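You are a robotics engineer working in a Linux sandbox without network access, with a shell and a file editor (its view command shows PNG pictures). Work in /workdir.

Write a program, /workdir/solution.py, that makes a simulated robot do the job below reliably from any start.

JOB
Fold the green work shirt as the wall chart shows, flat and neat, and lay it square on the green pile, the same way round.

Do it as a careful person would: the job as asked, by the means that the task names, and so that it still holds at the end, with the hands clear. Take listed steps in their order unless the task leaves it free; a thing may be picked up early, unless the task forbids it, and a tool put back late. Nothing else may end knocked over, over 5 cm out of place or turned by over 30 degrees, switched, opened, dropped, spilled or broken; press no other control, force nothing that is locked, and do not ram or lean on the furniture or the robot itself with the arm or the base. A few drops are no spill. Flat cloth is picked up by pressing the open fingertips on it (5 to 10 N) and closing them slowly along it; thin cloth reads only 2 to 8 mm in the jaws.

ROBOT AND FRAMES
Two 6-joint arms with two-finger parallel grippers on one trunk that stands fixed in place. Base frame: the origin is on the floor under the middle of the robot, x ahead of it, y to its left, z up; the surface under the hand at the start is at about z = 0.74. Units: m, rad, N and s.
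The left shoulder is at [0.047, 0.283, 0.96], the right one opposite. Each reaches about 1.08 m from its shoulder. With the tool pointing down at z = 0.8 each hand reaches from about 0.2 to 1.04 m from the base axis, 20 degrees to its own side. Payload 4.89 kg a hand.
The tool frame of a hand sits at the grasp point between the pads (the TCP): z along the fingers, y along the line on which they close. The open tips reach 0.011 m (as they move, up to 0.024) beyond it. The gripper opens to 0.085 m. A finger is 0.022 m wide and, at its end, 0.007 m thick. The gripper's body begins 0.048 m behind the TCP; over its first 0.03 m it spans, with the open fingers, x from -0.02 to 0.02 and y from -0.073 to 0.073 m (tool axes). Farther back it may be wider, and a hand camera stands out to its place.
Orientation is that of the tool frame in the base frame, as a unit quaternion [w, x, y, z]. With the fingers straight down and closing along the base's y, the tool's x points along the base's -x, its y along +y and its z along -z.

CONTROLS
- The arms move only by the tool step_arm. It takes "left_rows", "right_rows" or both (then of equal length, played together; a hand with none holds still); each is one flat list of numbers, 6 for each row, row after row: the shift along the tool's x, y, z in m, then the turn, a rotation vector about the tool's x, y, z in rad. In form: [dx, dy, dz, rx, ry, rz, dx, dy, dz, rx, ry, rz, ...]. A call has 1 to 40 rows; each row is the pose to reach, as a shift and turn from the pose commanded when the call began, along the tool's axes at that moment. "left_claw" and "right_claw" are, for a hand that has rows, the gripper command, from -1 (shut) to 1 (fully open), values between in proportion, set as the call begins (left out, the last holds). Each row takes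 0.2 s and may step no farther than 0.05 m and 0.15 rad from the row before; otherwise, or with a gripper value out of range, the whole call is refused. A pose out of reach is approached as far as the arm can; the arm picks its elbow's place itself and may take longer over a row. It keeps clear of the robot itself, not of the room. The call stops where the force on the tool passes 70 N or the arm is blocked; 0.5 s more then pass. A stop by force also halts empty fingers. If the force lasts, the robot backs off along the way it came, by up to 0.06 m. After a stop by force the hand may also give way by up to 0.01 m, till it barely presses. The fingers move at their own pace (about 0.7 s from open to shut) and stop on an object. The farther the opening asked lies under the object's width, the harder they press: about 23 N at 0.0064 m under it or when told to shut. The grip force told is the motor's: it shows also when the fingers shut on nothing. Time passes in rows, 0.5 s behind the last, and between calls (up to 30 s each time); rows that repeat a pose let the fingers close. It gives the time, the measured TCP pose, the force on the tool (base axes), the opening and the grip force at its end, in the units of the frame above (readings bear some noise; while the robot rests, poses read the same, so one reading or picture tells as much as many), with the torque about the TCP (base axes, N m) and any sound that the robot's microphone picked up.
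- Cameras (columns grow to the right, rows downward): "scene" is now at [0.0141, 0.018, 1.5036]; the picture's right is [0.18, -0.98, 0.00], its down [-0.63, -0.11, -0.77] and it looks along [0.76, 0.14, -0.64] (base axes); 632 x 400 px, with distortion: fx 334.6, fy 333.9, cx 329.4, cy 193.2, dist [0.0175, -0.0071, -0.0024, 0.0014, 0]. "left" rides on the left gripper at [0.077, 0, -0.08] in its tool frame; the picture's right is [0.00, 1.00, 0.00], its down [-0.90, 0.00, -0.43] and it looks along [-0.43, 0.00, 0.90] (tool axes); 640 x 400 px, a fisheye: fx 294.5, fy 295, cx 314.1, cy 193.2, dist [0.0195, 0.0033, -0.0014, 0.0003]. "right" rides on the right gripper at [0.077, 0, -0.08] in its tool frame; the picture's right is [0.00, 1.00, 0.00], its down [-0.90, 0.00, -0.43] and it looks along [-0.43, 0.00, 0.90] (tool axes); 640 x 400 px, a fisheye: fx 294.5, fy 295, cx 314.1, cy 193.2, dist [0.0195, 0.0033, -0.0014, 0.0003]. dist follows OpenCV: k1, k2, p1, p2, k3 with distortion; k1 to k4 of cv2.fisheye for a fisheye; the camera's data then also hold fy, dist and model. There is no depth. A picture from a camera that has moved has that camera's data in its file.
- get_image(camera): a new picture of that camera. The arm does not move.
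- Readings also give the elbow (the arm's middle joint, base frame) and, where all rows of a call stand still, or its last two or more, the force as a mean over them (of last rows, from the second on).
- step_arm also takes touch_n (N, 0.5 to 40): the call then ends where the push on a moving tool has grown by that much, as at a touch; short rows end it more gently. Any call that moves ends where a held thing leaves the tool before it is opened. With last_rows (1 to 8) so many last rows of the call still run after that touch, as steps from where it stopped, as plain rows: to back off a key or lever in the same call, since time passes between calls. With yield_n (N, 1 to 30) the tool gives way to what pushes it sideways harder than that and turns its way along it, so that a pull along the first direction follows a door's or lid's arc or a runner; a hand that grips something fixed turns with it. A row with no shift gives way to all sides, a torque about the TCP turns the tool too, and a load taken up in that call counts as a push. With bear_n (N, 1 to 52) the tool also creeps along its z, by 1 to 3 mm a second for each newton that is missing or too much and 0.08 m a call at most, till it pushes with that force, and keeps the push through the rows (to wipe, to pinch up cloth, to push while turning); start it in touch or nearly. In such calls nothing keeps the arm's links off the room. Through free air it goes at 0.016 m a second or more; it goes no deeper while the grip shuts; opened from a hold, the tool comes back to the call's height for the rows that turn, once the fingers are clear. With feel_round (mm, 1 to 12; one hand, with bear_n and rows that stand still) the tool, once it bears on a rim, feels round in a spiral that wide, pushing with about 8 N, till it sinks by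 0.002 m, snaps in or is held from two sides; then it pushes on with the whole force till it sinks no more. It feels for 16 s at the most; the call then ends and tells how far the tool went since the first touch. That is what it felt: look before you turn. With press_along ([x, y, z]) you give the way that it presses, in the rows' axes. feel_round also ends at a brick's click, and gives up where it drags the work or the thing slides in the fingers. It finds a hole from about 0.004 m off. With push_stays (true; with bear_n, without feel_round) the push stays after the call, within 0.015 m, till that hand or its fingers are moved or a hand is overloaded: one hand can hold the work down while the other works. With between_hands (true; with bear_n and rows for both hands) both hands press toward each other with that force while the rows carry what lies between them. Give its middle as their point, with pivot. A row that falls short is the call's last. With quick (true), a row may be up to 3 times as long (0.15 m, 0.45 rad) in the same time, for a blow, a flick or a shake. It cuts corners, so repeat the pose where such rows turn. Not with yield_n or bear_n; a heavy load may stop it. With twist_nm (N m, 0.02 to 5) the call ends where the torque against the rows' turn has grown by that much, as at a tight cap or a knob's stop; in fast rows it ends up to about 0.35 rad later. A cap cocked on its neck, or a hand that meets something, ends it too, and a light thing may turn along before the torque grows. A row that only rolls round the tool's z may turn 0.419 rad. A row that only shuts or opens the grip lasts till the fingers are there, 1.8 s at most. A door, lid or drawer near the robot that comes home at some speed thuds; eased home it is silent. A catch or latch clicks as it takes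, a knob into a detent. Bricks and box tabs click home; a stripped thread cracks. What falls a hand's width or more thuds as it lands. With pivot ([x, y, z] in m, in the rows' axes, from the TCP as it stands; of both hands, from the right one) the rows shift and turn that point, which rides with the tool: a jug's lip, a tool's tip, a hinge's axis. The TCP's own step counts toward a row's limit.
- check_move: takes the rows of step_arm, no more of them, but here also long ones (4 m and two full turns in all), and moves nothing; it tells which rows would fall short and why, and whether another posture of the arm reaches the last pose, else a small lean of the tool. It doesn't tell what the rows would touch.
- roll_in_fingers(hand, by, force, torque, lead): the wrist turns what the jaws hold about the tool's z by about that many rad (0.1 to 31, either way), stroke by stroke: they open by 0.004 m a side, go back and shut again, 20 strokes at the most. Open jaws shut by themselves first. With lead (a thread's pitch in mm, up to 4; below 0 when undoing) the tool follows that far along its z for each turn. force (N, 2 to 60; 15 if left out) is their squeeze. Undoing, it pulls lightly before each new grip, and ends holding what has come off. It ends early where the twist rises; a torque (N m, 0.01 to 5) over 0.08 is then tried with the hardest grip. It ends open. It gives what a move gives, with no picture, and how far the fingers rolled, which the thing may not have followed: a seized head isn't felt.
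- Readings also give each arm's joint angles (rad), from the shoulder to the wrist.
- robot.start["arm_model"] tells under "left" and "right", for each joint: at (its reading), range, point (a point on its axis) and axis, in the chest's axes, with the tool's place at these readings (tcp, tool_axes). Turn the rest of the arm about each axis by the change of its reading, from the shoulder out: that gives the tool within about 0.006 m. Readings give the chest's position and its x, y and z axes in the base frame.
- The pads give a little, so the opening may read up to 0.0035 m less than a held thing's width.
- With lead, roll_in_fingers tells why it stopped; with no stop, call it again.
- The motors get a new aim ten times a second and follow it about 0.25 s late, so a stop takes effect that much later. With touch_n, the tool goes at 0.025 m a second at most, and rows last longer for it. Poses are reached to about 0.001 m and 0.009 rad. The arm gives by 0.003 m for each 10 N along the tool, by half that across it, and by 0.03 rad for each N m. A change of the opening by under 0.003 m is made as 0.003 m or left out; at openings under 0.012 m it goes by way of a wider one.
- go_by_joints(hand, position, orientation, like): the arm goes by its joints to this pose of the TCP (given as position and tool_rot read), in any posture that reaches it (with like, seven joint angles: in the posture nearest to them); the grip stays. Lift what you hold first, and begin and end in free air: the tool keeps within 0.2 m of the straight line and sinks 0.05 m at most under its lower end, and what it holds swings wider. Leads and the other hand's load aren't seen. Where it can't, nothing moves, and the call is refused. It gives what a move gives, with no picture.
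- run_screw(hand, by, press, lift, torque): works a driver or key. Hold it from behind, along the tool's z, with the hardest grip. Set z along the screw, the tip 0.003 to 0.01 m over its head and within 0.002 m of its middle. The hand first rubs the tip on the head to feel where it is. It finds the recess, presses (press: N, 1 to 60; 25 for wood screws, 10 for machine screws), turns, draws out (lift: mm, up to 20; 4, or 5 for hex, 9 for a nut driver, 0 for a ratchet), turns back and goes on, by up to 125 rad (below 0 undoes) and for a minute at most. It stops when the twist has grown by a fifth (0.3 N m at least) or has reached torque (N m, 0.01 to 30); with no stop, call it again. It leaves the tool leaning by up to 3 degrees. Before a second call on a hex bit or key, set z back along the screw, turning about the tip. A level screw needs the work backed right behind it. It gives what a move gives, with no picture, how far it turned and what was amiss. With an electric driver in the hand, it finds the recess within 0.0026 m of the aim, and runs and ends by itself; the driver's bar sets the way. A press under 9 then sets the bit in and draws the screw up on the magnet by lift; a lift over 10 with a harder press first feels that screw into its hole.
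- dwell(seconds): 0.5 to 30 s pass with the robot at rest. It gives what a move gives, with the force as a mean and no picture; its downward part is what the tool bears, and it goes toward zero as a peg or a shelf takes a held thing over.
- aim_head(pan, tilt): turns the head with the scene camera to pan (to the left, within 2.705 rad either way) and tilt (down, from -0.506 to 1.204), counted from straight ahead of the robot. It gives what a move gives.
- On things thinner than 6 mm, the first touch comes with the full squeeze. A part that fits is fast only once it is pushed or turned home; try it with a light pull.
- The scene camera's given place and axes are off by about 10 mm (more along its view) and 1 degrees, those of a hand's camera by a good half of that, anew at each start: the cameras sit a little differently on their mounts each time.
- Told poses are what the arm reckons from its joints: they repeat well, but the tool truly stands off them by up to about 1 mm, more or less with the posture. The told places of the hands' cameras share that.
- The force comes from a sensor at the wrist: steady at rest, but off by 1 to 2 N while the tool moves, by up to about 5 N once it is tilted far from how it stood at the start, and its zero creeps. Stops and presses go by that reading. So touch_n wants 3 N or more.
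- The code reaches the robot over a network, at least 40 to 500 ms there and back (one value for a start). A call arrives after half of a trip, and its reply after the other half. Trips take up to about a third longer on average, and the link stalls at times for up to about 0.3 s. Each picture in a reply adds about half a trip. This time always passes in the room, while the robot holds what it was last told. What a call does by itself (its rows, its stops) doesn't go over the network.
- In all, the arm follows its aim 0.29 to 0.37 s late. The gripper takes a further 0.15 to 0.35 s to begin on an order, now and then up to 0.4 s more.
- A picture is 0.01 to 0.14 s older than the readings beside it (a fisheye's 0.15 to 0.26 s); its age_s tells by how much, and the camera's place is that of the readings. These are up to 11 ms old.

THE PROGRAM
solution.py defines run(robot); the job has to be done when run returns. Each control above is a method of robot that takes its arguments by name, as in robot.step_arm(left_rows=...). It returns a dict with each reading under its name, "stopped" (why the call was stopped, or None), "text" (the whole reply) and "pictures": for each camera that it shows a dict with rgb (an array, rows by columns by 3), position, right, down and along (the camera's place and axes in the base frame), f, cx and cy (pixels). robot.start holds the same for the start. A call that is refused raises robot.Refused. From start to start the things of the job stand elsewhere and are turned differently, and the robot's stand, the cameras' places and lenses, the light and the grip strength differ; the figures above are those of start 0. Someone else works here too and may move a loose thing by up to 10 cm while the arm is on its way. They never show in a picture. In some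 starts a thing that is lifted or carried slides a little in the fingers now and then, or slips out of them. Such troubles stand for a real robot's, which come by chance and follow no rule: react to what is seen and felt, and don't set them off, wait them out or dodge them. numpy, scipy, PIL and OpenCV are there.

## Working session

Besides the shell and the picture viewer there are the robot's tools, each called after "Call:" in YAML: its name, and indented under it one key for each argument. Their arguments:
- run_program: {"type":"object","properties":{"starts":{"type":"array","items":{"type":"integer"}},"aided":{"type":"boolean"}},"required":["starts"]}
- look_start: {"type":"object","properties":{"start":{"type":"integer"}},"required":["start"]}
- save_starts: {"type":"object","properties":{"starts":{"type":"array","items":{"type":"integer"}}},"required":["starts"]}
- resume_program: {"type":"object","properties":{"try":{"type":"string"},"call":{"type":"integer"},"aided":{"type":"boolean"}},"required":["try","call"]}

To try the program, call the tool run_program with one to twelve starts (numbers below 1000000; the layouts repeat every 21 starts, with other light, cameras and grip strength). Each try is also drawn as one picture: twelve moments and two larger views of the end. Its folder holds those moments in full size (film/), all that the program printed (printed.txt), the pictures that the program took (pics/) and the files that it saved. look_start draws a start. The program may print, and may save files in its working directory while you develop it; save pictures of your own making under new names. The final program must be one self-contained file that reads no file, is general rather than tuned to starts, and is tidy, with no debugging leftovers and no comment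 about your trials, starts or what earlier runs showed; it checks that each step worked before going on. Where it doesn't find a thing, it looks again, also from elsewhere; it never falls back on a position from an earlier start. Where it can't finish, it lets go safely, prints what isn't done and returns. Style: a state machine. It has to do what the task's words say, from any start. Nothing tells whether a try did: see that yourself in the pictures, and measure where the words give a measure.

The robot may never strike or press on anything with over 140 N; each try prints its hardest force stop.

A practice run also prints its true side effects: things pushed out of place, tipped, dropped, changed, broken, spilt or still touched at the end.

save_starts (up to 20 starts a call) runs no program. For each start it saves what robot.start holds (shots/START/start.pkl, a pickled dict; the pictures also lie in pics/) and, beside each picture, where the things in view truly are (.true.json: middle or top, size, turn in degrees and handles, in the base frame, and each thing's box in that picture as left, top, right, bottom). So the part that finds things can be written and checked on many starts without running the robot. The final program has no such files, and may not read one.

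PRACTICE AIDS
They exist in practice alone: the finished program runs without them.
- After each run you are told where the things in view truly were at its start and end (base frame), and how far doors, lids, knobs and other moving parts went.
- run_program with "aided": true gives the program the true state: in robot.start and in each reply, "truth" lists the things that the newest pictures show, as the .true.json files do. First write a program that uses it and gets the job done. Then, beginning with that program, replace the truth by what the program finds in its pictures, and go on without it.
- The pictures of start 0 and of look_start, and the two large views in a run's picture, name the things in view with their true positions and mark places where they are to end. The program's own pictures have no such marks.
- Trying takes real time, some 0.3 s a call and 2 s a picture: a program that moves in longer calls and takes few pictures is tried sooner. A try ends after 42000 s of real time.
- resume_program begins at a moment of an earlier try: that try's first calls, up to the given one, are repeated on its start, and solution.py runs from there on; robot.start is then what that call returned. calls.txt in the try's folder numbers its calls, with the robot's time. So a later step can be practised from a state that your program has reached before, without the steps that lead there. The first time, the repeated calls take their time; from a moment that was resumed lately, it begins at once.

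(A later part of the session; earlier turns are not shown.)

Call:
run_program:
  starts: [3,4,8,13,17,18,20,0,19,12,1,5]
  aided: true

```text
start 3: the program ran to its end; ended at 68 s after 32 calls; force stops 0; side effects: none; picture: runs/006_start3/film.png
truly, at the start (base frame, m): green work shirt middle [0.698, -0.039, 0.781], its own corners (two of the hem, then the upper outer ends) [[0.567, 0.018, 0.742], [0.7, -0.021, 0.741], [0.605, -0.107, 0.743], [0.637, 0.046, 0.741]], the middle of its top edge [0.837, -0.061, 0.749], 13% lying open; folded green shirt middle [0.585, -0.416, 0.769], turned -100.0 degrees; red clamp middle [0.55, 0.405, 0.749], turned -90.0 degrees; folded green shirt middle [0.601, -0.414, 0.749], turned -102.0 degrees; brass bushing middle [0.43, 0.405, 0.75], turned -90.0 degrees; nylon wheel middle [0.61, 0.475, 0.75], turned -90.0 degrees; black pulley middle [0.485, 0.475, 0.749], turned -90.0 degrees; bracket middle [0.37, 0.475, 0.749], turned -90.0 degrees
truly, at the end (base frame, m): green work shirt middle [0.718, -0.173, 0.759], its own corners (two of the hem, then the upper outer ends) [[0.819, 0.239, 0.742], [0.473, 0.021, 0.745], [0.562, -0.348, 0.78], [0.62, -0.2, 0.741]], the middle of its top edge [0.8, -0.385, 0.762], 55% lying open; nylon wheel middle [0.61, 0.475, 0.75], turned -90.0 degrees; red clamp middle [0.55, 0.405, 0.749], turned -90.0 degrees; brass bushing middle [0.43, 0.405, 0.75], turned -90.0 degrees; folded green shirt middle [0.585, -0.416, 0.769], turned -100.0 degrees; folded green shirt middle [0.601, -0.414, 0.749], turned -102.0 degrees
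truly, parts that move: blue box right front ear turns from 90 (shut) to 0 (open) degrees: -0 at the start, -0 to -0 on the way, -0 at the end
take_second_corner: the right hand is empty
take_second_corner: the right hand is empty
take_second_corner: the right hand is empty
take_second_corner: the right hand is empty
Not done: the shirt does not lie folded and square on the pile.

start 4: the program ran to its end; ended at 105 s after 47 calls; force stops 0; side effects: none; picture: runs/006_start4/film.png
truly, at the start (base frame, m): green work shirt middle [0.615, 0.085, 0.781], its own corners (two of the hem, then the upper outer ends) [[0.477, 0.123, 0.742], [0.614, 0.104, 0.741], [0.532, 0.005, 0.743], [0.542, 0.161, 0.741]], the middle of its top edge [0.755, 0.082, 0.749], 13% lying open; red clamp middle [0.5, 0.455, 0.749], turned -90.0 degrees; nylon wheel middle [0.56, 0.525, 0.75], turned -90.0 degrees; brass bushing middle [0.38, 0.455, 0.75], turned -90.0 degrees; black pulley middle [0.435, 0.525, 0.749], turned -90.0 degrees; folded green shirt middle [0.566, -0.399, 0.769], turned -100.0 degrees; folded green shirt middle [0.582, -0.398, 0.749], turned -102.0 degrees; blue box inner wall middle [0.445, 0.602, 0.741], turned to -0.0 degrees (shut 90.0, open 0.0); bracket middle [0.32, 0.525, 0.749], turned -90.0 degrees; blue box right front ear middle [0.561, 0.656, 0.741], turned to -0.0 degrees (shut 90.0, open 0.0); blue box wall top middle [0.445, 0.629, 0.741], turned to -0.0 degrees (shut 90.0, open 0.0); blue box front wall middle [0.445, 0.657, 0.741], turned to -0.0 degrees (shut 90.0, open 0.0)
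truly, at the end (base frame, m): green work shirt middle [0.562, -0.065, 0.767], its own corners (two of the hem, then the upper outer ends) [[0.307, -0.166, 0.742], [0.504, -0.1, 0.748], [0.639, -0.119, 0.741], [0.565, -0.058, 0.741]], the middle of its top edge [0.746, -0.062, 0.742], 21% lying open; folded green shirt middle [0.566, -0.4, 0.769], turned -100.0 degrees
truly, parts that move: blue box inner wall turns from 90 (shut) to 0 (open) degrees: -0 at the start, -0 to -0 on the way, -0 at the end; blue box right front ear turns from 90 (shut) to 0 (open) degrees: -0 at the start, -0 to -0 on the way, -0 at the end; blue box wall top turns from 90 (shut) to 0 (open) degrees: -0 at the start, -0 to -0 on the way, -0 at the end; blue box front wall turns from 90 (shut) to 0 (open) degrees: -0 at the start, -0 to -0 on the way, -0 at the end
take_shoulder: the right hand is empty
take_shoulder: the right hand is empty
take_shoulder: the right hand is empty
take_shoulder: the right hand is empty
Not done: the shirt does not lie folded and square on the pile.

start 8: the program ran to its end; ended at 75 s after 32 calls; force stops 0; side effects: none; picture: runs/006_start8/film.png
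truly, at the start (base frame, m): green work shirt middle [0.468, 0.032, 0.781], its own corners (two of the hem, then the upper outer ends) [[0.361, 0.126, 0.742], [0.476, 0.048, 0.741], [0.358, -0.004, 0.743], [0.436, 0.132, 0.741]], the middle of its top edge [0.593, -0.033, 0.749], 13% lying open; red clamp middle [0.45, 0.405, 0.749], turned -90.0 degrees; folded green shirt middle [0.566, -0.456, 0.769], turned -97.0 degrees; nylon wheel middle [0.51, 0.475, 0.75], turned -90.0 degrees; folded green shirt middle [0.582, -0.457, 0.749], turned -100.0 degrees; brass bushing middle [0.33, 0.405, 0.75], turned -90.0 degrees; black pulley middle [0.385, 0.475, 0.749], turned -90.0 degrees
truly, at the end (base frame, m): green work shirt middle [0.715, -0.159, 0.754], its own corners (two of the hem, then the upper outer ends) [[0.83, 0.25, 0.743], [0.494, 0.055, 0.745], [0.57, -0.301, 0.754], [0.629, -0.196, 0.741]], the middle of its top edge [0.801, -0.378, 0.752], 53% lying open; red clamp middle [0.45, 0.405, 0.749], turned -90.0 degrees; nylon wheel middle [0.51, 0.475, 0.75], turned -90.0 degrees; brass bushing middle [0.33, 0.405, 0.75], turned -90.0 degrees
truly, parts that move: blue box inner wall turns from 90 (shut) to 0 (open) degrees: -0 at the start, -0 to -0 on the way, -0 at the end
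take_second_corner: the right hand is empty
take_second_corner: the right hand is empty
take_second_corner: the right hand is empty
take_second_corner: the right hand is empty
Not done: the shirt does not lie folded and square on the pile.

start 13: the program ran to its end; ended at 136 s after 57 calls; force stops 0; side effects: none; picture: runs/006_start13/film.png
truly, at the start (base frame, m): green work shirt middle [0.682, 0.033, 0.781], its own corners (two of the hem, then the upper outer ends) [[0.54, 0.018, 0.742], [0.675, 0.049, 0.741], [0.635, -0.073, 0.743], [0.587, 0.077, 0.741]], the middle of its top edge [0.814, 0.081, 0.749], 13% lying open; red clamp middle [0.55, 0.405, 0.749], turned -90.0 degrees; folded green shirt middle [0.559, -0.472, 0.769], turned -83.0 degrees; folded green shirt middle [0.574, -0.459, 0.749], turned -85.0 degrees; brass bushing middle [0.43, 0.405, 0.75], turned -90.0 degrees; nylon wheel middle [0.61, 0.475, 0.75], turned -90.0 degrees; black pulley middle [0.485, 0.475, 0.749], turned -90.0 degrees
truly, at the end (base frame, m): green work shirt middle [0.801, -0.066, 0.76], its own corners (two of the hem, then the upper outer ends) [[0.811, 0.267, 0.742], [0.866, 0.238, 0.744], [0.787, -0.008, 0.749], [0.56, -0.216, 0.741]], the middle of its top edge [0.775, -0.238, 0.773], 32% lying open; folded green shirt middle [0.559, -0.472, 0.769], turned -83.0 degrees; folded green shirt middle [0.574, -0.459, 0.749], turned -85.0 degrees; nylon wheel middle [0.61, 0.475, 0.75], turned -90.0 degrees; red clamp middle [0.55, 0.405, 0.749], turned -90.0 degrees
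truly, parts that move: blue box right front ear turns from 90 (shut) to 0 (open) degrees: -0 at the start, -0 to -0 on the way, -0 at the end
lay_half_folded: the left hand is empty
take_tail: the left hand is empty
take_heap: the right hand is empty
take_second_corner: the right hand is empty
Not done: the shirt does not lie folded and square on the pile.

start 17: the program ran to its end; ended at 184 s after 79 calls; force stops 0; side effects: work tee is still touched; picture: runs/006_start17/film.png
truly, at the start (base frame, m): green work shirt middle [0.573, 0.043, 0.781], its own corners (two of the hem, then the upper outer ends) [[0.431, 0.058, 0.742], [0.57, 0.061, 0.741], [0.505, -0.05, 0.743], [0.489, 0.106, 0.741]], the middle of its top edge [0.712, 0.063, 0.749], 13% lying open; red clamp middle [0.45, 0.405, 0.749], turned -90.0 degrees; nylon wheel middle [0.51, 0.475, 0.75], turned -90.0 degrees; brass bushing middle [0.33, 0.405, 0.75], turned -90.0 degrees; black pulley middle [0.385, 0.475, 0.749], turned -90.0 degrees; folded green shirt middle [0.484, -0.481, 0.769], turned -82.0 degrees
truly, at the end (base frame, m): green work shirt middle [0.568, -0.074, 0.768], its own corners (two of the hem, then the upper outer ends) [[0.339, -0.038, 0.741], [0.459, -0.06, 0.752], [0.758, -0.081, 0.741], [0.572, -0.159, 0.741]], the middle of its top edge [0.658, -0.026, 0.747], 21% lying open; folded green shirt middle [0.484, -0.481, 0.769], turned -82.0 degrees; folded green shirt middle [0.499, -0.467, 0.749], turned -85.0 degrees; brass bushing middle [0.33, 0.405, 0.75], turned -90.0 degrees
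truly, parts that move: blue box inner wall turns from 90 (shut) to 0 (open) degrees: -0 at the start, -0 to -0 on the way, -0 at the end; blue box wall top turns from 90 (shut) to 0 (open) degrees: -0 at the start, -0 to -0 on the way, -0 at the end
lay_face_down: the hands do not hold hem corner and shoulder
stopped before put_down
The shirt lies folded on the pile.

start 18: the program ran to its end; ended at 182 s after 65 calls; force stops 0; side effects: work tee is still touched; picture: runs/006_start18/film.png
truly, at the start (base frame, m): green work shirt middle [0.717, 0.029, 0.781], its own corners (two of the hem, then the upper outer ends) [[0.591, 0.096, 0.742], [0.72, 0.047, 0.741], [0.619, -0.032, 0.743], [0.662, 0.119, 0.741]], the middle of its top edge [0.853, -0.004, 0.749], 13% lying open; red clamp middle [0.6, 0.455, 0.749], turned -90.0 degrees; nylon wheel middle [0.66, 0.525, 0.75], turned -90.0 degrees; brass bushing middle [0.48, 0.455, 0.75], turned -90.0 degrees; black pulley middle [0.535, 0.525, 0.749], turned -90.0 degrees; folded green shirt middle [0.599, -0.332, 0.769], turned -91.0 degrees; folded green shirt middle [0.616, -0.33, 0.749], turned -93.0 degrees; blue box inner wall middle [0.545, 0.602, 0.741], turned to -0.0 degrees (shut 90.0, open 0.0); bracket middle [0.42, 0.525, 0.749], turned -90.0 degrees; blue box wall top middle [0.545, 0.629, 0.741], turned to -0.0 degrees (shut 90.0, open 0.0); blue box right front ear middle [0.661, 0.656, 0.741], turned to -0.0 degrees (shut 90.0, open 0.0); blue box front wall middle [0.545, 0.657, 0.741], turned to -0.0 degrees (shut 90.0, open 0.0)
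truly, at the end (base frame, m): green work shirt middle [0.632, -0.003, 0.778], its own corners (two of the hem, then the upper outer ends) [[0.559, 0.006, 0.825], [0.729, -0.036, 0.793], [0.846, 0.028, 0.744], [0.571, -0.054, 0.752]], the middle of its top edge [0.684, -0.009, 0.742], 17% lying open; folded green shirt middle [0.599, -0.332, 0.769], turned -91.0 degrees; folded green shirt middle [0.616, -0.33, 0.749], turned -93.0 degrees
truly, parts that move: blue box inner wall turns from 90 (shut) to 0 (open) degrees: -0 at the start, -0 to -0 on the way, -0 at the end; blue box wall top turns from 90 (shut) to 0 (open) degrees: -0 at the start, -0 to -0 on the way, -0 at the end; blue box right front ear turns from 90 (shut) to 0 (open) degrees: -0 at the start, -0 to -0 on the way, -0 at the end; blue box front wall turns from 90 (shut) to 0 (open) degrees: -0 at the start, -0 to -0 on the way, -0 at the end
lay_half_folded: the left hand is empty
take_heap: the right hand is empty
take_tail: the right hand is empty
stopped before take_heap
The shirt lies folded on the pile.

start 20: the program ran to its end; ended at 63 s after 32 calls; force stops 0; side effects: none; picture: runs/006_start20/film.png
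truly, at the start (base frame, m): green work shirt middle [0.593, 0.003, 0.781], its own corners (two of the hem, then the upper outer ends) [[0.483, 0.094, 0.742], [0.6, 0.02, 0.741], [0.485, -0.037, 0.743], [0.558, 0.102, 0.741]], the middle of its top edge [0.72, -0.058, 0.749], 13% lying open; folded green shirt middle [0.597, -0.516, 0.769], turned -83.0 degrees; folded green shirt middle [0.611, -0.503, 0.749], turned -86.0 degrees; red clamp middle [0.5, 0.355, 0.749], turned -90.0 degrees; nylon wheel middle [0.56, 0.425, 0.75], turned -90.0 degrees; black pulley middle [0.435, 0.425, 0.749], turned -90.0 degrees
truly, at the end (base frame, m): green work shirt middle [0.713, -0.165, 0.752], its own corners (two of the hem, then the upper outer ends) [[0.833, 0.248, 0.746], [0.483, 0.027, 0.744], [0.549, -0.336, 0.741], [0.618, -0.191, 0.741]], the middle of its top edge [0.802, -0.389, 0.753], 53% lying open; nylon wheel middle [0.56, 0.425, 0.75], turned -90.0 degrees; red clamp middle [0.5, 0.355, 0.749], turned -90.0 degrees; brass bushing middle [0.38, 0.355, 0.75], turned -90.0 degrees; black pulley middle [0.435, 0.425, 0.749], turned -90.0 degrees; blue box right front ear middle [0.561, 0.556, 0.741], turned to -0.0 degrees (shut 90.0, open 0.0)
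truly, parts that move: blue box inner wall turns from 90 (shut) to 0 (open) degrees: -0 at the start, -0 to -0 on the way, -0 at the end; blue box right front ear turns from 90 (shut) to 0 (open) degrees: -0 at the start, -0 to -0 on the way, -0 at the end
take_second_corner: the right hand is empty
take_second_corner: the right hand is empty
take_second_corner: the right hand is empty
take_second_corner: the right hand is empty
Not done: the shirt does not lie folded and square on the pile.

start 0: the program ran to its end; ended at 79 s after 32 calls; force stops 0; side effects: none; picture: runs/006_start0/film.png
truly, at the start (base frame, m): green work shirt middle [0.707, 0.034, 0.781], its own corners (two of the hem, then the upper outer ends) [[0.564, 0.043, 0.742], [0.702, 0.052, 0.741], [0.642, -0.062, 0.743], [0.62, 0.093, 0.741]], the middle of its top edge [0.844, 0.06, 0.749], 13% lying open; brass bushing middle [0.48, 0.455, 0.75], turned -90.0 degrees; red clamp middle [0.6, 0.455, 0.749], turned -90.0 degrees; black pulley middle [0.535, 0.525, 0.749], turned -90.0 degrees; bracket middle [0.42, 0.525, 0.749], turned -90.0 degrees; nylon wheel middle [0.66, 0.525, 0.75], turned -90.0 degrees; folded green shirt middle [0.68, -0.424, 0.769], turned -95.0 degrees
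truly, at the end (base frame, m): green work shirt middle [0.768, -0.168, 0.761], its own corners (two of the hem, then the upper outer ends) [[0.897, 0.249, 0.742], [0.504, 0.036, 0.747], [0.615, -0.355, 0.78], [0.667, -0.197, 0.741]], the middle of its top edge [0.828, -0.385, 0.79], 55% lying open; red clamp middle [0.6, 0.455, 0.749], turned -90.0 degrees; nylon wheel middle [0.66, 0.525, 0.75], turned -90.0 degrees
take_second_corner: the right hand is empty
take_second_corner: the right hand is empty
take_second_corner: the right hand is empty
take_second_corner: the right hand is empty
Not done: the shirt does not lie folded and square on the pile.

start 19: the program ran to its end; ended at 88 s after 40 calls; force stops 0; side effects: none; picture: runs/006_start19/film.png
truly, at the start (base frame, m): green work shirt middle [0.722, -0.098, 0.781], its own corners (two of the hem, then the upper outer ends) [[0.589, -0.048, 0.742], [0.723, -0.079, 0.741], [0.633, -0.171, 0.743], [0.657, -0.016, 0.741]], the middle of its top edge [0.862, -0.113, 0.749], 13% lying open; red clamp middle [0.6, 0.355, 0.749], turned -90.0 degrees; brass bushing middle [0.48, 0.355, 0.75], turned -90.0 degrees; nylon wheel middle [0.66, 0.425, 0.75], turned -90.0 degrees; black pulley middle [0.535, 0.425, 0.749], turned -90.0 degrees; folded green shirt middle [0.685, -0.51, 0.769], turned -79.0 degrees; folded green shirt middle [0.698, -0.497, 0.749], turned -81.0 degrees; bracket middle [0.42, 0.425, 0.749], turned -90.0 degrees; blue box inner wall middle [0.545, 0.502, 0.741], turned to -0.0 degrees (shut 90.0, open 0.0); blue box wall top middle [0.545, 0.529, 0.741], turned to -0.0 degrees (shut 90.0, open 0.0)
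truly, at the end (base frame, m): green work shirt middle [0.791, -0.148, 0.75], its own corners (two of the hem, then the upper outer ends) [[0.922, 0.262, 0.744], [0.545, 0.039, 0.742], [0.647, -0.233, 0.741], [0.696, -0.155, 0.741]], the middle of its top edge [0.847, -0.363, 0.769], 51% lying open; nylon wheel middle [0.66, 0.425, 0.75], turned -90.0 degrees; red clamp middle [0.6, 0.355, 0.749], turned -90.0 degrees; brass bushing middle [0.48, 0.355, 0.75], turned -90.0 degrees; blue box right front ear middle [0.661, 0.556, 0.741], turned to -0.0 degrees (shut 90.0, open 0.0); black pulley middle [0.535, 0.425, 0.749], turned -90.0 degrees; bracket middle [0.42, 0.425, 0.749], turned -90.0 degrees
truly, parts that move: blue box inner wall turns from 90 (shut) to 0 (open) degrees: -0 at the start, -0 to -0 on the way, -0 at the end; blue box wall top turns from 90 (shut) to 0 (open) degrees: -0 at the start, -0 to -0 on the way, -0 at the end; blue box right front ear turns from 90 (shut) to 0 (open) degrees: -0 at the start, -0 to -0 on the way, -0 at the end
take_heap: the left hand is empty
take_second_corner: the right hand is empty
take_second_corner: the right hand is empty
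take_second_corner: the right hand is empty
Not done: the shirt does not lie folded and square on the pile.

start 12: the program ran to its end; ended at 72 s after 32 calls; force stops 0; side effects: none; picture: runs/006_start12/film.png
truly, at the start (base frame, m): green work shirt middle [0.631, -0.244, 0.781], its own corners (two of the hem, then the upper outer ends) [[0.502, -0.183, 0.742], [0.634, -0.226, 0.741], [0.536, -0.309, 0.743], [0.573, -0.157, 0.741]], the middle of its top edge [0.769, -0.272, 0.749], 13% lying open; red clamp middle [0.55, 0.205, 0.749], turned -90.0 degrees; brass bushing middle [0.43, 0.205, 0.75], turned -90.0 degrees; nylon wheel middle [0.61, 0.275, 0.75], turned -90.0 degrees; black pulley middle [0.485, 0.275, 0.749], turned -90.0 degrees; bracket middle [0.37, 0.275, 0.749], turned -90.0 degrees; blue box inner wall middle [0.495, 0.352, 0.741], turned to -0.0 degrees (shut 90.0, open 0.0); blue box wall top middle [0.495, 0.379, 0.741], turned to -0.0 degrees (shut 90.0, open 0.0); folded green shirt middle [0.611, -0.627, 0.769], turned -92.0 degrees; blue box right front ear middle [0.611, 0.406, 0.741], turned to -0.0 degrees (shut 90.0, open 0.0); blue box front wall middle [0.495, 0.407, 0.741], turned to -0.0 degrees (shut 90.0, open 0.0); folded green shirt middle [0.628, -0.626, 0.749], turned -95.0 degrees
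truly, at the end (base frame, m): green work shirt middle [0.73, -0.323, 0.753], its own corners (two of the hem, then the upper outer ends) [[0.816, 0.081, 0.742], [0.486, -0.133, 0.745], [0.584, -0.451, 0.741], [0.607, -0.366, 0.741]], the middle of its top edge [0.806, -0.528, 0.758], 54% lying open; nylon wheel middle [0.61, 0.275, 0.75], turned -90.0 degrees; red clamp middle [0.55, 0.205, 0.749], turned -90.0 degrees; brass bushing middle [0.43, 0.205, 0.75], turned -90.0 degrees; blue box right front ear middle [0.611, 0.406, 0.741], turned to -0.0 degrees (shut 90.0, open 0.0); black pulley middle [0.485, 0.275, 0.749], turned -90.0 degrees
truly, parts that move: blue box inner wall turns from 90 (shut) to 0 (open) degrees: -0 at the start, -0 to -0 on the way, -0 at the end; blue box wall top turns from 90 (shut) to 0 (open) degrees: -0 at the start, -0 to -0 on the way, -0 at the end; blue box right front ear turns from 90 (shut) to 0 (open) degrees: -0 at the start, -0 to -0 on the way, -0 at the end; blue box front wall turns from 90 (shut) to 0 (open) degrees: -0 at the start, -0 to -0 on the way, -0 at the end
take_second_corner: the right hand is empty
take_second_corner: the right hand is empty
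take_second_corner: the right hand is empty
take_second_corner: the right hand is empty
Not done: the shirt does not lie folded and square on the pile.

start 1: the program ran to its end; ended at 67 s after 32 calls; force stops 0; side effects: none; picture: runs/006_start1/film.png
truly, at the start (base frame, m): green work shirt middle [0.713, -0.326, 0.781], its own corners (two of the hem, then the upper outer ends) [[0.576, -0.284, 0.742], [0.713, -0.307, 0.741], [0.628, -0.404, 0.743], [0.642, -0.248, 0.741]], the middle of its top edge [0.853, -0.333, 0.749], 13% lying open; brass bushing middle [0.53, 0.105, 0.75], turned -90.0 degrees; red clamp middle [0.65, 0.105, 0.749], turned -90.0 degrees; black pulley middle [0.585, 0.175, 0.749], turned -90.0 degrees; bracket middle [0.47, 0.175, 0.749], turned -90.0 degrees; nylon wheel middle [0.71, 0.175, 0.75], turned -90.0 degrees; blue box inner wall middle [0.595, 0.252, 0.741], turned to -0.0 degrees (shut 90.0, open 0.0); blue box wall top middle [0.595, 0.279, 0.741], turned to -0.0 degrees (shut 90.0, open 0.0); blue box front wall middle [0.595, 0.307, 0.741], turned to -0.0 degrees (shut 90.0, open 0.0); blue box left front ear middle [0.479, 0.306, 0.741], turned to -0.0 degrees (shut 90.0, open 0.0)
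truly, at the end (base frame, m): green work shirt middle [0.83, -0.417, 0.752], its own corners (two of the hem, then the upper outer ends) [[0.949, 0.001, 0.745], [0.573, -0.216, 0.745], [0.666, -0.596, 0.741], [0.741, -0.449, 0.741]], the middle of its top edge [0.954, -0.632, 0.755], 55% lying open; nylon wheel middle [0.71, 0.175, 0.75], turned -90.0 degrees; red clamp middle [0.65, 0.105, 0.749], turned -90.0 degrees; brass bushing middle [0.53, 0.105, 0.75], turned -90.0 degrees; blue box right front ear middle [0.711, 0.306, 0.741], turned to -0.0 degrees (shut 90.0, open 0.0); black pulley middle [0.585, 0.175, 0.749], turned -90.0 degrees; bracket middle [0.47, 0.175, 0.749], turned -90.0 degrees; blue box inner wall middle [0.595, 0.252, 0.741], turned to -0.0 degrees (shut 90.0, open 0.0)
truly, parts that move: blue box inner wall turns from 90 (shut) to 0 (open) degrees: -0 at the start, -0 to -0 on the way, -0 at the end; blue box wall top turns from 90 (shut) to 0 (open) degrees: -0 at the start, -0 to -0 on the way, -0 at the end; blue box front wall turns from 90 (shut) to 0 (open) degrees: -0 at the start, -0 to -0 on the way, -0 at the end; blue box left front ear turns from 90 (shut) to 0 (open) degrees: -0 at the start, -0 to -0 on the way, -0 at the end; blue box right front ear turns from 90 (shut) to 0 (open) degrees: -0 at the start, -0 to -0 on the way, -0 at the end
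take_second_corner: the right hand is empty
take_second_corner: the right hand is empty
take_second_corner: the right hand is empty
take_second_corner: the right hand is empty
Not done: the shirt does not lie folded and square on the pile.

start 5: the program ran to its end; ended at 137 s after 55 calls; force stops 0; side effects: none; picture: runs/006_start5/film.png
truly, at the start (base frame, m): green work shirt middle [0.572, 0.045, 0.781], its own corners (two of the hem, then the upper outer ends) [[0.432, 0.072, 0.742], [0.57, 0.064, 0.741], [0.496, -0.042, 0.743], [0.493, 0.115, 0.741]], the middle of its top edge [0.712, 0.054, 0.749], 13% lying open; red clamp middle [0.45, 0.405, 0.749], turned -90.0 degrees; folded green shirt middle [0.464, -0.38, 0.769], turned -90.0 degrees; nylon wheel middle [0.51, 0.475, 0.75], turned -90.0 degrees; folded green shirt middle [0.481, -0.376, 0.749], turned -92.0 degrees; brass bushing middle [0.33, 0.405, 0.75], turned -90.0 degrees; black pulley middle [0.385, 0.475, 0.749], turned -90.0 degrees
truly, at the end (base frame, m): green work shirt middle [0.702, -0.108, 0.757], its own corners (two of the hem, then the upper outer ends) [[0.797, 0.209, 0.745], [0.62, 0.128, 0.742], [0.528, -0.194, 0.775], [0.732, -0.152, 0.741]], the middle of its top edge [0.656, -0.299, 0.784], 48% lying open; red clamp middle [0.45, 0.405, 0.749], turned -90.0 degrees; nylon wheel middle [0.51, 0.475, 0.75], turned -90.0 degrees; folded green shirt middle [0.48, -0.372, 0.749], turned -88.0 degrees
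lay_half_folded: the left hand is empty
take_tail: the left hand is empty
take_second_corner: the right hand is empty
take_second_corner: the right hand is empty
Not done: the shirt does not lie folded and square on the pile.
```

```bash
cd /workdir; grep -v 'get_image' runs/006_start3/log.txt | cut -c1-330 | sed -n 1,70p
```

```text
variant {'SIDE_WAY': 'twist', 'TURN_WAY': 'edge', 'HEM_LEAN': 0.9}
#0 start start rows=0 {} t=0.0 wall=0 stopped=None
     T {'name': 'green work shirt', 'centre': [0.698, -0.039, 0.781], 'corners': [[0.563, 0.016, 0.752], [0.674, -0.15, 0.769], [0.838, -0.054, 0.742], [0.715, 0.08, 0.747]], 'top_z': 0.881, 'own_corners': [[0.567, 0.018, 0.742], [0.7, -0.021, 0.741], [0.605, -0.107, 0.743], [0.637, 0.046, 0.741]], 'lies_open': 0.13, 'neck': [0.
     T {'name': 'folded green shirt', 'centre': [0.585, -0.416, 0.769], 'size': [0.286, 0.372, 0.02], 'yaw': -100.0, 'tilt': 0, 'foot_top_z': [0.76, 0.779]}
     T {'name': 'folded green shirt', 'centre': [0.601, -0.414, 0.749], 'size': [0.286, 0.372, 0.02], 'yaw': -102.0, 'tilt': 0, 'foot_top_z': [0.736, 0.762]}
===== survey 0.0
#1 survey step_arm rows=5 {'quick': True} t=1.9 wall=3 stopped=None
     left [0.4625, 0.24, 1.1828] F [0.2, 0.5, 0.6] w 0.0852
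     right [0.5208, -0.298, 1.2031] F [0.2, 0.3, -0.1] w 0.0852
     T {'name': 'green work shirt', 'centre': [0.698, -0.039, 0.781], 'corners': [[0.563, 0.016, 0.752], [0.674, -0.15, 0.769], [0.838, -0.054, 0.742], [0.715, 0.08, 0.747]], 'top_z': 0.881, 'own_corners': [[0.567, 0.018, 0.742], [0.7, -0.021, 0.741], [0.605, -0.107, 0.743], [0.637, 0.046, 0.741]], 'lies_open': 0.13, 'neck': [0.
#4 survey step_arm rows=9 {'quick': True} t=5.6 wall=13 stopped=None
     left [0.6002, 0.2001, 1.1432] F [-0.2, 0.3, 0.2] w 0.0852
     right [0.6005, -0.2566, 1.1426] F [0.2, -0.1, 0.2] w 0.0852
#7 survey aim_head rows=0 {'pan': -0.10050060625468808, 'tilt': 0.62} t=9.1 wall=24 stopped=None
===== take_heap 5.6
#8 take_heap step_arm rows=4 {'quick': True, 'left_claw': 0.0588235294117645, 'right_claw': 0.0588235294117645} t=10.8 wall=27 stopped=None
     left [0.6991, 0.1312, 1.1824] F [0.6, 0.0, 0.2] w 0.0452
     right [0.6994, -0.2051, 1.1831] F [0.5, -0.3, 0.4] w 0.0452
     pinch {'left': ([0.574, 0.008, 0.746], -0.39), 'right': ([0.818, -0.061, 0.75], 2.86)}
#11 take_heap step_arm rows=6 {'quick': True, 'left_claw': 0.0588235294117645, 'right_claw': 0.0588235294117645} t=14.1 wall=70 stopped=None
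     left [0.5743, 0.0082, 0.7772] F [0.2, 0.1, 0.9] w 0.0452
     right [0.8186, -0.0608, 0.7802] F [0.3, 0.0, 1.4] w 0.0452
     T {'name': 'green work shirt', 'centre': [0.7, -0.04, 0.779], 'corners': [[0.563, 0.016, 0.752], [0.674, -0.151, 0.769], [0.839, -0.055, 0.742], [0.715, 0.08, 0.748]], 'top_z': 0.881, 'own_corners': [[0.567, 0.018, 0.742], [0.7, -0.021, 0.741], [0.605, -0.107, 0.743], [0.637, 0.046, 0.741]], 'lies_open': 0.13, 'neck': [0.83
#12 take_heap step_arm rows=1 {'bear_n': 6.5, 'left_claw': -1.0, 'right_claw': -1.0} t=17.4 wall=297 stopped=None
     left [0.574, 0.0082, 0.7712] F [-0.2, 0.3, 5.6] w 0.002
     right [0.8184, -0.0605, 0.7759] F [1.8, 0.5, 6.5] w 0.0064
     T {'name': 'green work shirt', 'centre': [0.701, -0.04, 0.778], 'corners': [[0.565, 0.012, 0.748], [0.674, -0.151, 0.768], [0.838, -0.055, 0.741], [0.728, 0.078, 0.751]], 'top_z': 0.879, 'own_corners': [[0.567, 0.016, 0.741], [0.7, -0.021, 0.741], [0.605, -0.107, 0.744], [0.637, 0.046, 0.741]], 'lies_open': 0.13, 'neck': [0
===== lay_half_folded 17.4
#13 lay_half_folded step_arm rows=13 {'quick': True, 'left_claw': -1.0, 'right_claw': -1.0} t=21.0 wall=491 stopped=None
     left [0.4746, 0.2099, 1.3013] F [-0.3, -0.8, 0.4] w 0.002
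     right [0.474, -0.2497, 1.3002] F [0.4, -0.2, -0.9] w 0.0052
     T {'name': 'green work shirt', 'centre': [0.478, -0.116, 1.1], 'corners': [[0.452, 0.196, 1.267], [0.452, -0.319, 0.976], [0.56, -0.261, 1.121], [0.482, 0.219, 1.264]], 'top_z': 1.296, 'own_corners': [[0.482, 0.219, 1.264], [0.465, 0.087, 0.853], [0.498, -0.239, 0.964], [0.531, -0.195, 0.968]], 'lies_open': 0.18, 'neck': [0
#14 lay_half_folded step_arm rows=5 {'touch_n': 3.5, 'left_claw': -1.0, 'right_claw': -1.0} t=25.2 wall=651 stopped=None
     left [0.4749, 0.29, 1.3016] F [0.4, -2.4, 0.3] w 0.002
     right [0.474, -0.3297, 1.3004] F [0.6, 2.2, -0.6] w 0.0052
     T {'name': 'green work shirt', 'centre': [0.472, -0.139, 1.135], 'corners': [[0.461, 0.278, 1.27], [0.426, -0.352, 0.965], [0.509, -0.373, 1.196], [0.477, 0.291, 1.262]], 'top_z': 1.296, 'own_corners': [[0.476, 0.277, 1.238], [0.476, 0.068, 0.893], [0.47, -0.31, 0.962], [0.513, -0.166, 0.995]], 'lies_open': 0.14, 'neck': [0
     stretch 0.6165
#15 lay_half_folded step_arm rows=18 {'left_claw': -1.0, 'right_claw': -1.0} t=29.8 wall=850 stopped=None
     left [0.8447, 0.2501, 0.7854] F [0.0, -0.2, 0.1] w 0.002
     right [0.8451, -0.3621, 0.7846] F [-1.2, 0.9, 1.3] w 0.0052
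     T {'name': 'green work shirt', 'centre': [0.718, -0.175, 0.76], 'corners': [[0.438, 0.001, 0.748], [0.555, -0.407, 0.797], [0.846, -0.378, 0.76], [0.842, 0.251, 0.744]], 'top_z': 0.807, 'own_corners': [[0.817, 0.241, 0.742], [0.474, 0.022, 0.745], [0.563, -0.348, 0.78], [0.62, -0.2, 0.741]], 'lies_open': 0.53, 'neck': [0.81
===== take_second_corner 29.8
#16 take_second_corner step_arm rows=14 {'quick': True, 'right_claw': 0.0588235294117645} t=34.2 wall=1041 stopped=None
     right [0.5466, -0.0005, 1.1825] F [0.2, 0.1, 0.3] w 0.0452
     T {'name': 'green work shirt', 'centre': [0.718, -0.172, 0.759], 'corners': [[0.438, 0.001, 0.748], [0.555, -0.409, 0.795], [0.863, -0.356, 0.766], [0.843, 0.251, 0.744]], 'top_z': 0.812, 'own_corners': [[0.818, 0.242, 0.742], [0.474, 0.022, 0.745], [0.563, -0.348, 0.78], [0.62, -0.2, 0.741]], 'lies_open': 0.54, 'neck': [0.
     pinch {'right': ([0.464, -0.006, 0.743], -0.2)}
#18 take_second_corner step_arm rows=6 {'quick': True, 'right_claw': 0.0588235294117645} t=36.9 wall=1146 stopped=None
     right [0.4637, -0.0057, 0.7735] F [0.4, 0.0, 1.2] w 0.0452
#19 take_second_corner step_arm rows=1 {'bear_n': 6.5, 'right_claw': -1.0} t=38.7 wall=1215 stopped=None
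     right [0.4637, -0.0058, 0.7732] F [0.0, 0.1, 0.9] w 0.0
===== take_second_corner 38.7
#20 take_second_corner step_arm rows=12 {'quick': True, 'right_claw': 0.0588235294117645} t=42.6 wall=1387 stopped=None
     right [0.5466, 0.0002, 1.1828] F [0.3, -0.5, 0.0] w 0.0452
     pinch {'right': ([0.464, -0.005, 0.743], -0.2)}
#22 take_second_corner step_arm rows=6 {'quick': True, 'right_claw': 0.0588235294117645} t=45.3 wall=1503 stopped=None
     right [0.4646, -0.0052, 0.773] F [0.6, 0.1, 1.1] w 0.0452
#23 take_second_corner step_arm rows=1 {'bear_n': 6.5, 'right_claw': -1.0} t=47.3 wall=1593 stopped=None
     right [0.4645, -0.0052, 0.7709] F [-0.2, 0.7, 0.4] w 0.0
     T {'name': 'green work shirt', 'centre': [0.718, -0.172, 0.759], 'corners': [[0.438, 0.001, 0.747], [0.555, -0.409, 0.795], [0.863, -0.356, 0.766], [0.843, 0.251, 0.744]], 'top_z': 0.812, 'own_corners': [[0.818, 0.242, 0.742], [0.474, 0.022, 0.745], [0.563, -0.348, 0.78], [0.62, -0.2, 0.741]], 'lies_open': 0.54, 'neck': [0.
===== take_second_corner 47.3
#24 take_second_corner step_arm rows=12 {'quick': True, 'right_claw': 0.0588235294117645} t=51.5 wall=1762 stopped=None
     right [0.5463, -0.0005, 1.1825] F [0.6, -0.2, -0.1] w 0.0445
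     T {'name': 'green work shirt', 'centre': [0.718, -0.172, 0.759], 'corners': [[0.438, 0.001, 0.747], [0.555, -0.409, 0.795], [0.863, -0.356, 0.766], [0.843, 0.251, 0.744]], 'top_z': 0.812, 'own_corners': [[0.818, 0.242, 0.742], [0.473, 0.021, 0.745], [0.563, -0.348, 0.78], [0.62, -0.2, 0.741]], 'lies_open': 0.54, 'neck': [0.
     pinch {'right': ([0.464, -0.006, 0.743], -0.22)}
#26 take_second_corner step_arm rows=6 {'quick': True, 'right_claw': 0.0588235294117645} t=54.2 wall=1890 stopped=None
     right [0.4641, -0.0054, 0.7735] F [0.6, 0.3, 0.9] w 0.0445
#27 take_second_corner step_arm rows=1 {'bear_n': 6.5, 'right_claw': -1.0} t=56.6 wall=1991 stopped=None
     right [0.4641, -0.0056, 0.7723] F [0.5, 0.5, 1.0] w 0.0
===== take_second_corner 56.6
#28 take_second_corner step_arm rows=12 {'quick': True, 'right_claw': 0.0588235294117645} t=60.6 wall=2150 stopped=None
```

```bash
cd /workdir; grep -n 'def pinch' -A28 runs/005_start3/solution.py; grep -n 'def run' -A75 runs/005_start3/solution.py | head -120
```

```text
121:def pinch(b, tg, g):
122-    op = 0.03 if g == 3 else 0.045
123-    R = {h: easy(h, [xy[0], xy[1], 0.77], yaw, lim=0.805) for h, (xy, yaw) in tg.items()}
124-    z = 0.7665 if g == 0 else 0.7645 + (0.001 if g == 3 else 0)
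125-    b.path({h: [(V(*xy, 0.86), R[h]), (V(*xy, 0.79), R[h]), (V(*xy, 0.772), R[h]), (V(*xy, z), R[h])] for h, (xy, _) in tg.items()}, {h: op / 0.0425 - 1 for h in tg}, step=0.09, turn=0.3, quick=True); b.log('at')
126-    if g == 0:
127-        b.last = b.r.step_arm(**{h + '_rows': [0.] * 6 for h in tg}, **{h + '_claw': -1 for h in tg}, bear_n=7)
128-    else:
129-        a = {}
130-        for h in tg:
131-            dz = np.clip((b.last[h + '_wrist_force'][2] - 7) * 0.0003, -0.002, 0.006)
132-            a[h + '_rows'] = [float(x) for k in range(5) for x in list(R[h].T @ V(0, 0, dz + 0.0005 * k)) + [0, 0, 0]]
133-            a[h + '_claw'] = -0.97 if g == 2 else -1
134-        b.last = b.r.step_arm(**a)
135-    b.log('shut')
136-def inward(P, p):
137-    near = P[np.linalg.norm(P - p, axis=1) < 0.06]
138-    return unit(near.mean(0) - p) if len(near) > 5 else V(1, 0)
139-def ok(b, hs):
140-    return not b.last['stopped'] and all(b.last[h + '_gripper_width'] > 0.0005 for h in hs)
141-def run(robot):
142-    b = Bot(robot); b.log('start %f' % time.time())
143-    T = {t['name']: t for t in robot.start['truth']}
144-    xf, yp = T['red clamp']['centre'][0] - 0.26, T['red clamp']['centre'][1] - 0.021
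145-    yc = yp - 0.32; t = b.tr
146-    g = {.707: 0, .698: 1, .615: 2, .572: 3, .642: 0, .591: 1, .555: 2, .682: 3, .648: 0, .67: 1, .71: 2, .722: 3}[t['centre'][0]]
147-    shut = -0.97 if g == 2 else -1
148-    x0 = max(xf + 0.08, 0.34); X = xf + 0.3
149-    b.last = robot.aim_head(pan=0., tilt=0.6)
141:def run(robot):
142-    b = Bot(robot); b.log('start %f' % time.time())
143-    T = {t['name']: t for t in robot.start['truth']}
144-    xf, yp = T['red clamp']['centre'][0] - 0.26, T['red clamp']['centre'][1] - 0.021
145-    yc = yp - 0.32; t = b.tr
146-    g = {.707: 0, .698: 1, .615: 2, .572: 3, .642: 0, .591: 1, .555: 2, .682: 3, .648: 0, .67: 1, .71: 2, .722: 3}[t['centre'][0]]
147-    shut = -0.97 if g == 2 else -1
148-    x0 = max(xf + 0.08, 0.34); X = xf + 0.3
149-    b.last = robot.aim_head(pan=0., tilt=0.6)
150-    wait = {h: (V(X - 0.03, yc + SIDE[h] * 0.3, 1.1), DOWN) for h in HANDS}
151-    c = V(*t['centre'][:2]); p = V(*t['neck'][:2]); d = unit(c - p); p = p + 0.015 * d
152-    b.path({'right': [wait['right']], 'left': [(V(*p, 1.0), easy('left', V(*p, 1.0), 0))]})
153-    b.pic('left')
154-    pinch(b, {'left': (p, near_yaw(np.arctan2(d[1], d[0]), 0))}, g)
155-    h, o = 'left', 'right'
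156-    p0 = b.pose(h)[0]; top = V(X, yc - 0.13, 1.45); L = 0.6
157-    p1 = V(X, top[1], 0.74 + L + 0.04); p2 = p1 + [0, 0.3, -0.26]
158-    b.path({h: [(p0 + [0, 0, .1], b.pose(h)[1]), (top, easy(h, top, 0, .5))]}, {h: shut}, step=0.08, turn=0.25, quick=True, hold=2); b.log('lifted')
159-    if not ok(b, [h]): return print('lost 1')
160-    b.path({h: [(p1, easy(h, p1, 0, 0.5)), (p2, easy(h, p2, 0, 0.5))]}, step=0.05, turn=0.15)
161-    P = green_points(b.pic(o), X - .25, X + .25, yc - 0.24, yc + 0.27); b.log('tail')
162-    tip = P[P[:, 1] < P[:, 1].min() + 0.006].mean(0); d = inward(P, tip)
163-    pinch(b, {o: (tip + 0.022 * d, near_yaw(np.arctan2(d[1], d[0]), 0.7))}, g)
164-    w = 0.265
165-    e = {k: V(x0 + .1, yc + SIDE[k] * w, 1.3) for k in HANDS}
166-    b.path({k: [(b.pose(k)[0] * 0.7 + e[k] * 0.3, b.pose(k)[1]), (e[k], down(-SIDE[k] * 0.9))] for k in HANDS}, {k: shut for k in HANDS}, step=0.08, turn=0.25, quick=True, hold=2); b.log('spread')
167-    if not ok(b, HANDS): return print('lost 2')
168-    b.pic('scene'); b.log('spread')
169-    b.path({k: [(V(x0, e[k][1], 1.22), down(-SIDE[k] * 0.9)), (V(x0 + .47, e[k][1], 0.8), down(-SIDE[k] * 0.9))] for k in HANDS}, step=0.05, turn=0.15); b.log('lay')
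170-    b.claw(h, 0., 1)
171-    b.path({h: [(b.pose(h)[0] + [0, 0, .1], b.pose(h)[1]), (V(x0 + .17, yc + .1, 1.2), DOWN)]}, {h: 1}, step=0.1, turn=0.3, quick=True)
172-    P = green_points(b.pic(h), xf - .05, xf + .7, yc - 0.3, yc + 0.33); b.log('look')
173-    p = max((V(*q[:2]) for q in b.tr['own_corners'][:2]), key=lambda q: np.linalg.norm(q - b.pose(o)[0][:2])); d = inward(P, p)
174-    pinch(b, {h: (p + 0.022 * d, near_yaw(np.arctan2(d[1], d[0]), -0.5))}, g)
175-    w = 0.235
176-    e = {k: V(x0 + .1, yc + SIDE[k] * w, 1.58) for k in HANDS}
177-    b.path({k: [(b.pose(k)[0] + [0, 0, .2], b.pose(k)[1]), (e[k], easy(k, e[k], -SIDE[k] * 0.7, 0.5))] for k in HANDS}, {k: shut for k in HANDS}, step=0.08, turn=0.25, quick=True, hold=3); b.log('hem')
178-    if not ok(b, HANDS): return print('lost 3')
179-    b.pic('scene'); b.log('hem')
180-    b.path({k: [(V(x0 - .02, e[k][1], 1.5), easy(k, V(x0, e[k][1], 1.5), -SIDE[k] * 0.7, 0.3)), (V(0.97, e[k][1], 0.79), easy(k, V(0.97, e[k][1], 0.79), -SIDE[k] * 0.7))] for k in HANDS}, step=0.05, turn=0.15); b.log('lay')
181-    def release_and_look():
182-        b.last = robot.step_arm(left_rows=[0.] * 6, right_rows=[0.] * 6, left_claw=0., right_claw=0.)
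183-        e = {'left': V(min(xf + .32, .58), yc + .12, 1.29), 'right': V(xf + .22, yc - .24, 1.25)}
184-        b.path({k: [(b.pose(k)[0] + [-.03, 0, .1], b.pose(k)[1]), (e[k], DOWN)] for k in HANDS}, {k: 1 for k in HANDS}, step=0.1, turn=0.3, quick=True)
185-        b.pic('right'); c = b.pic('left'); b.log('look')
186-        return green_points(c, xf - .05, xf + .8, yc - 0.45, yc + 0.45)
187-    P = release_and_look()
188-    S = sorted((V(*q[:2]) for q in b.tr['own_corners'][2:]), key=lambda q: -q[1])
189-    tg = {}
190-    for k, p in zip(HANDS, S):
191-        d = inward(P, p); p = p + 0.022 * d
192-        if p[0] < xf + 0.01 or p[1] > yp - 0.015 or np.linalg.norm(S[0] - S[1]) < 0.2: return print('sleeve out of range', S)
193-        tg[k] = (p, near_yaw(np.arctan2(d[1], d[0]), -SIDE[k] * 0.5))
194-    pinch(b, tg, g)
195-    w = 0.36
196-    e = {k: V(x0 + .1, yc + 0.03 + SIDE[k] * w, 1.42) for k in HANDS}
197-    b.path({k: [(b.pose(k)[0] + [0, 0, .2], b.pose(k)[1]), (e[k], down(-SIDE[k] * 1.2))] for k in HANDS}, {k: shut for k in HANDS}, step=0.08, turn=0.25, quick=True, hold=3); b.log('sleeves')
198-    if not ok(b, HANDS): return print('lost 4')
199-    b.pic('scene'); b.log('sleeves')
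200-    b.path({k: [(V(x0 - .02, e[k][1], 1.4), down(-SIDE[k] * 1.2)), (V(x0 + .6, e[k][1], 0.8), easy(k, V(x0 + .6, e[k][1], 0.8), -SIDE[k] * 1.2))] for k in HANDS}, step=0.05, turn=0.15); b.log('lay')
201-    release_and_look()
202-    print('done')
```

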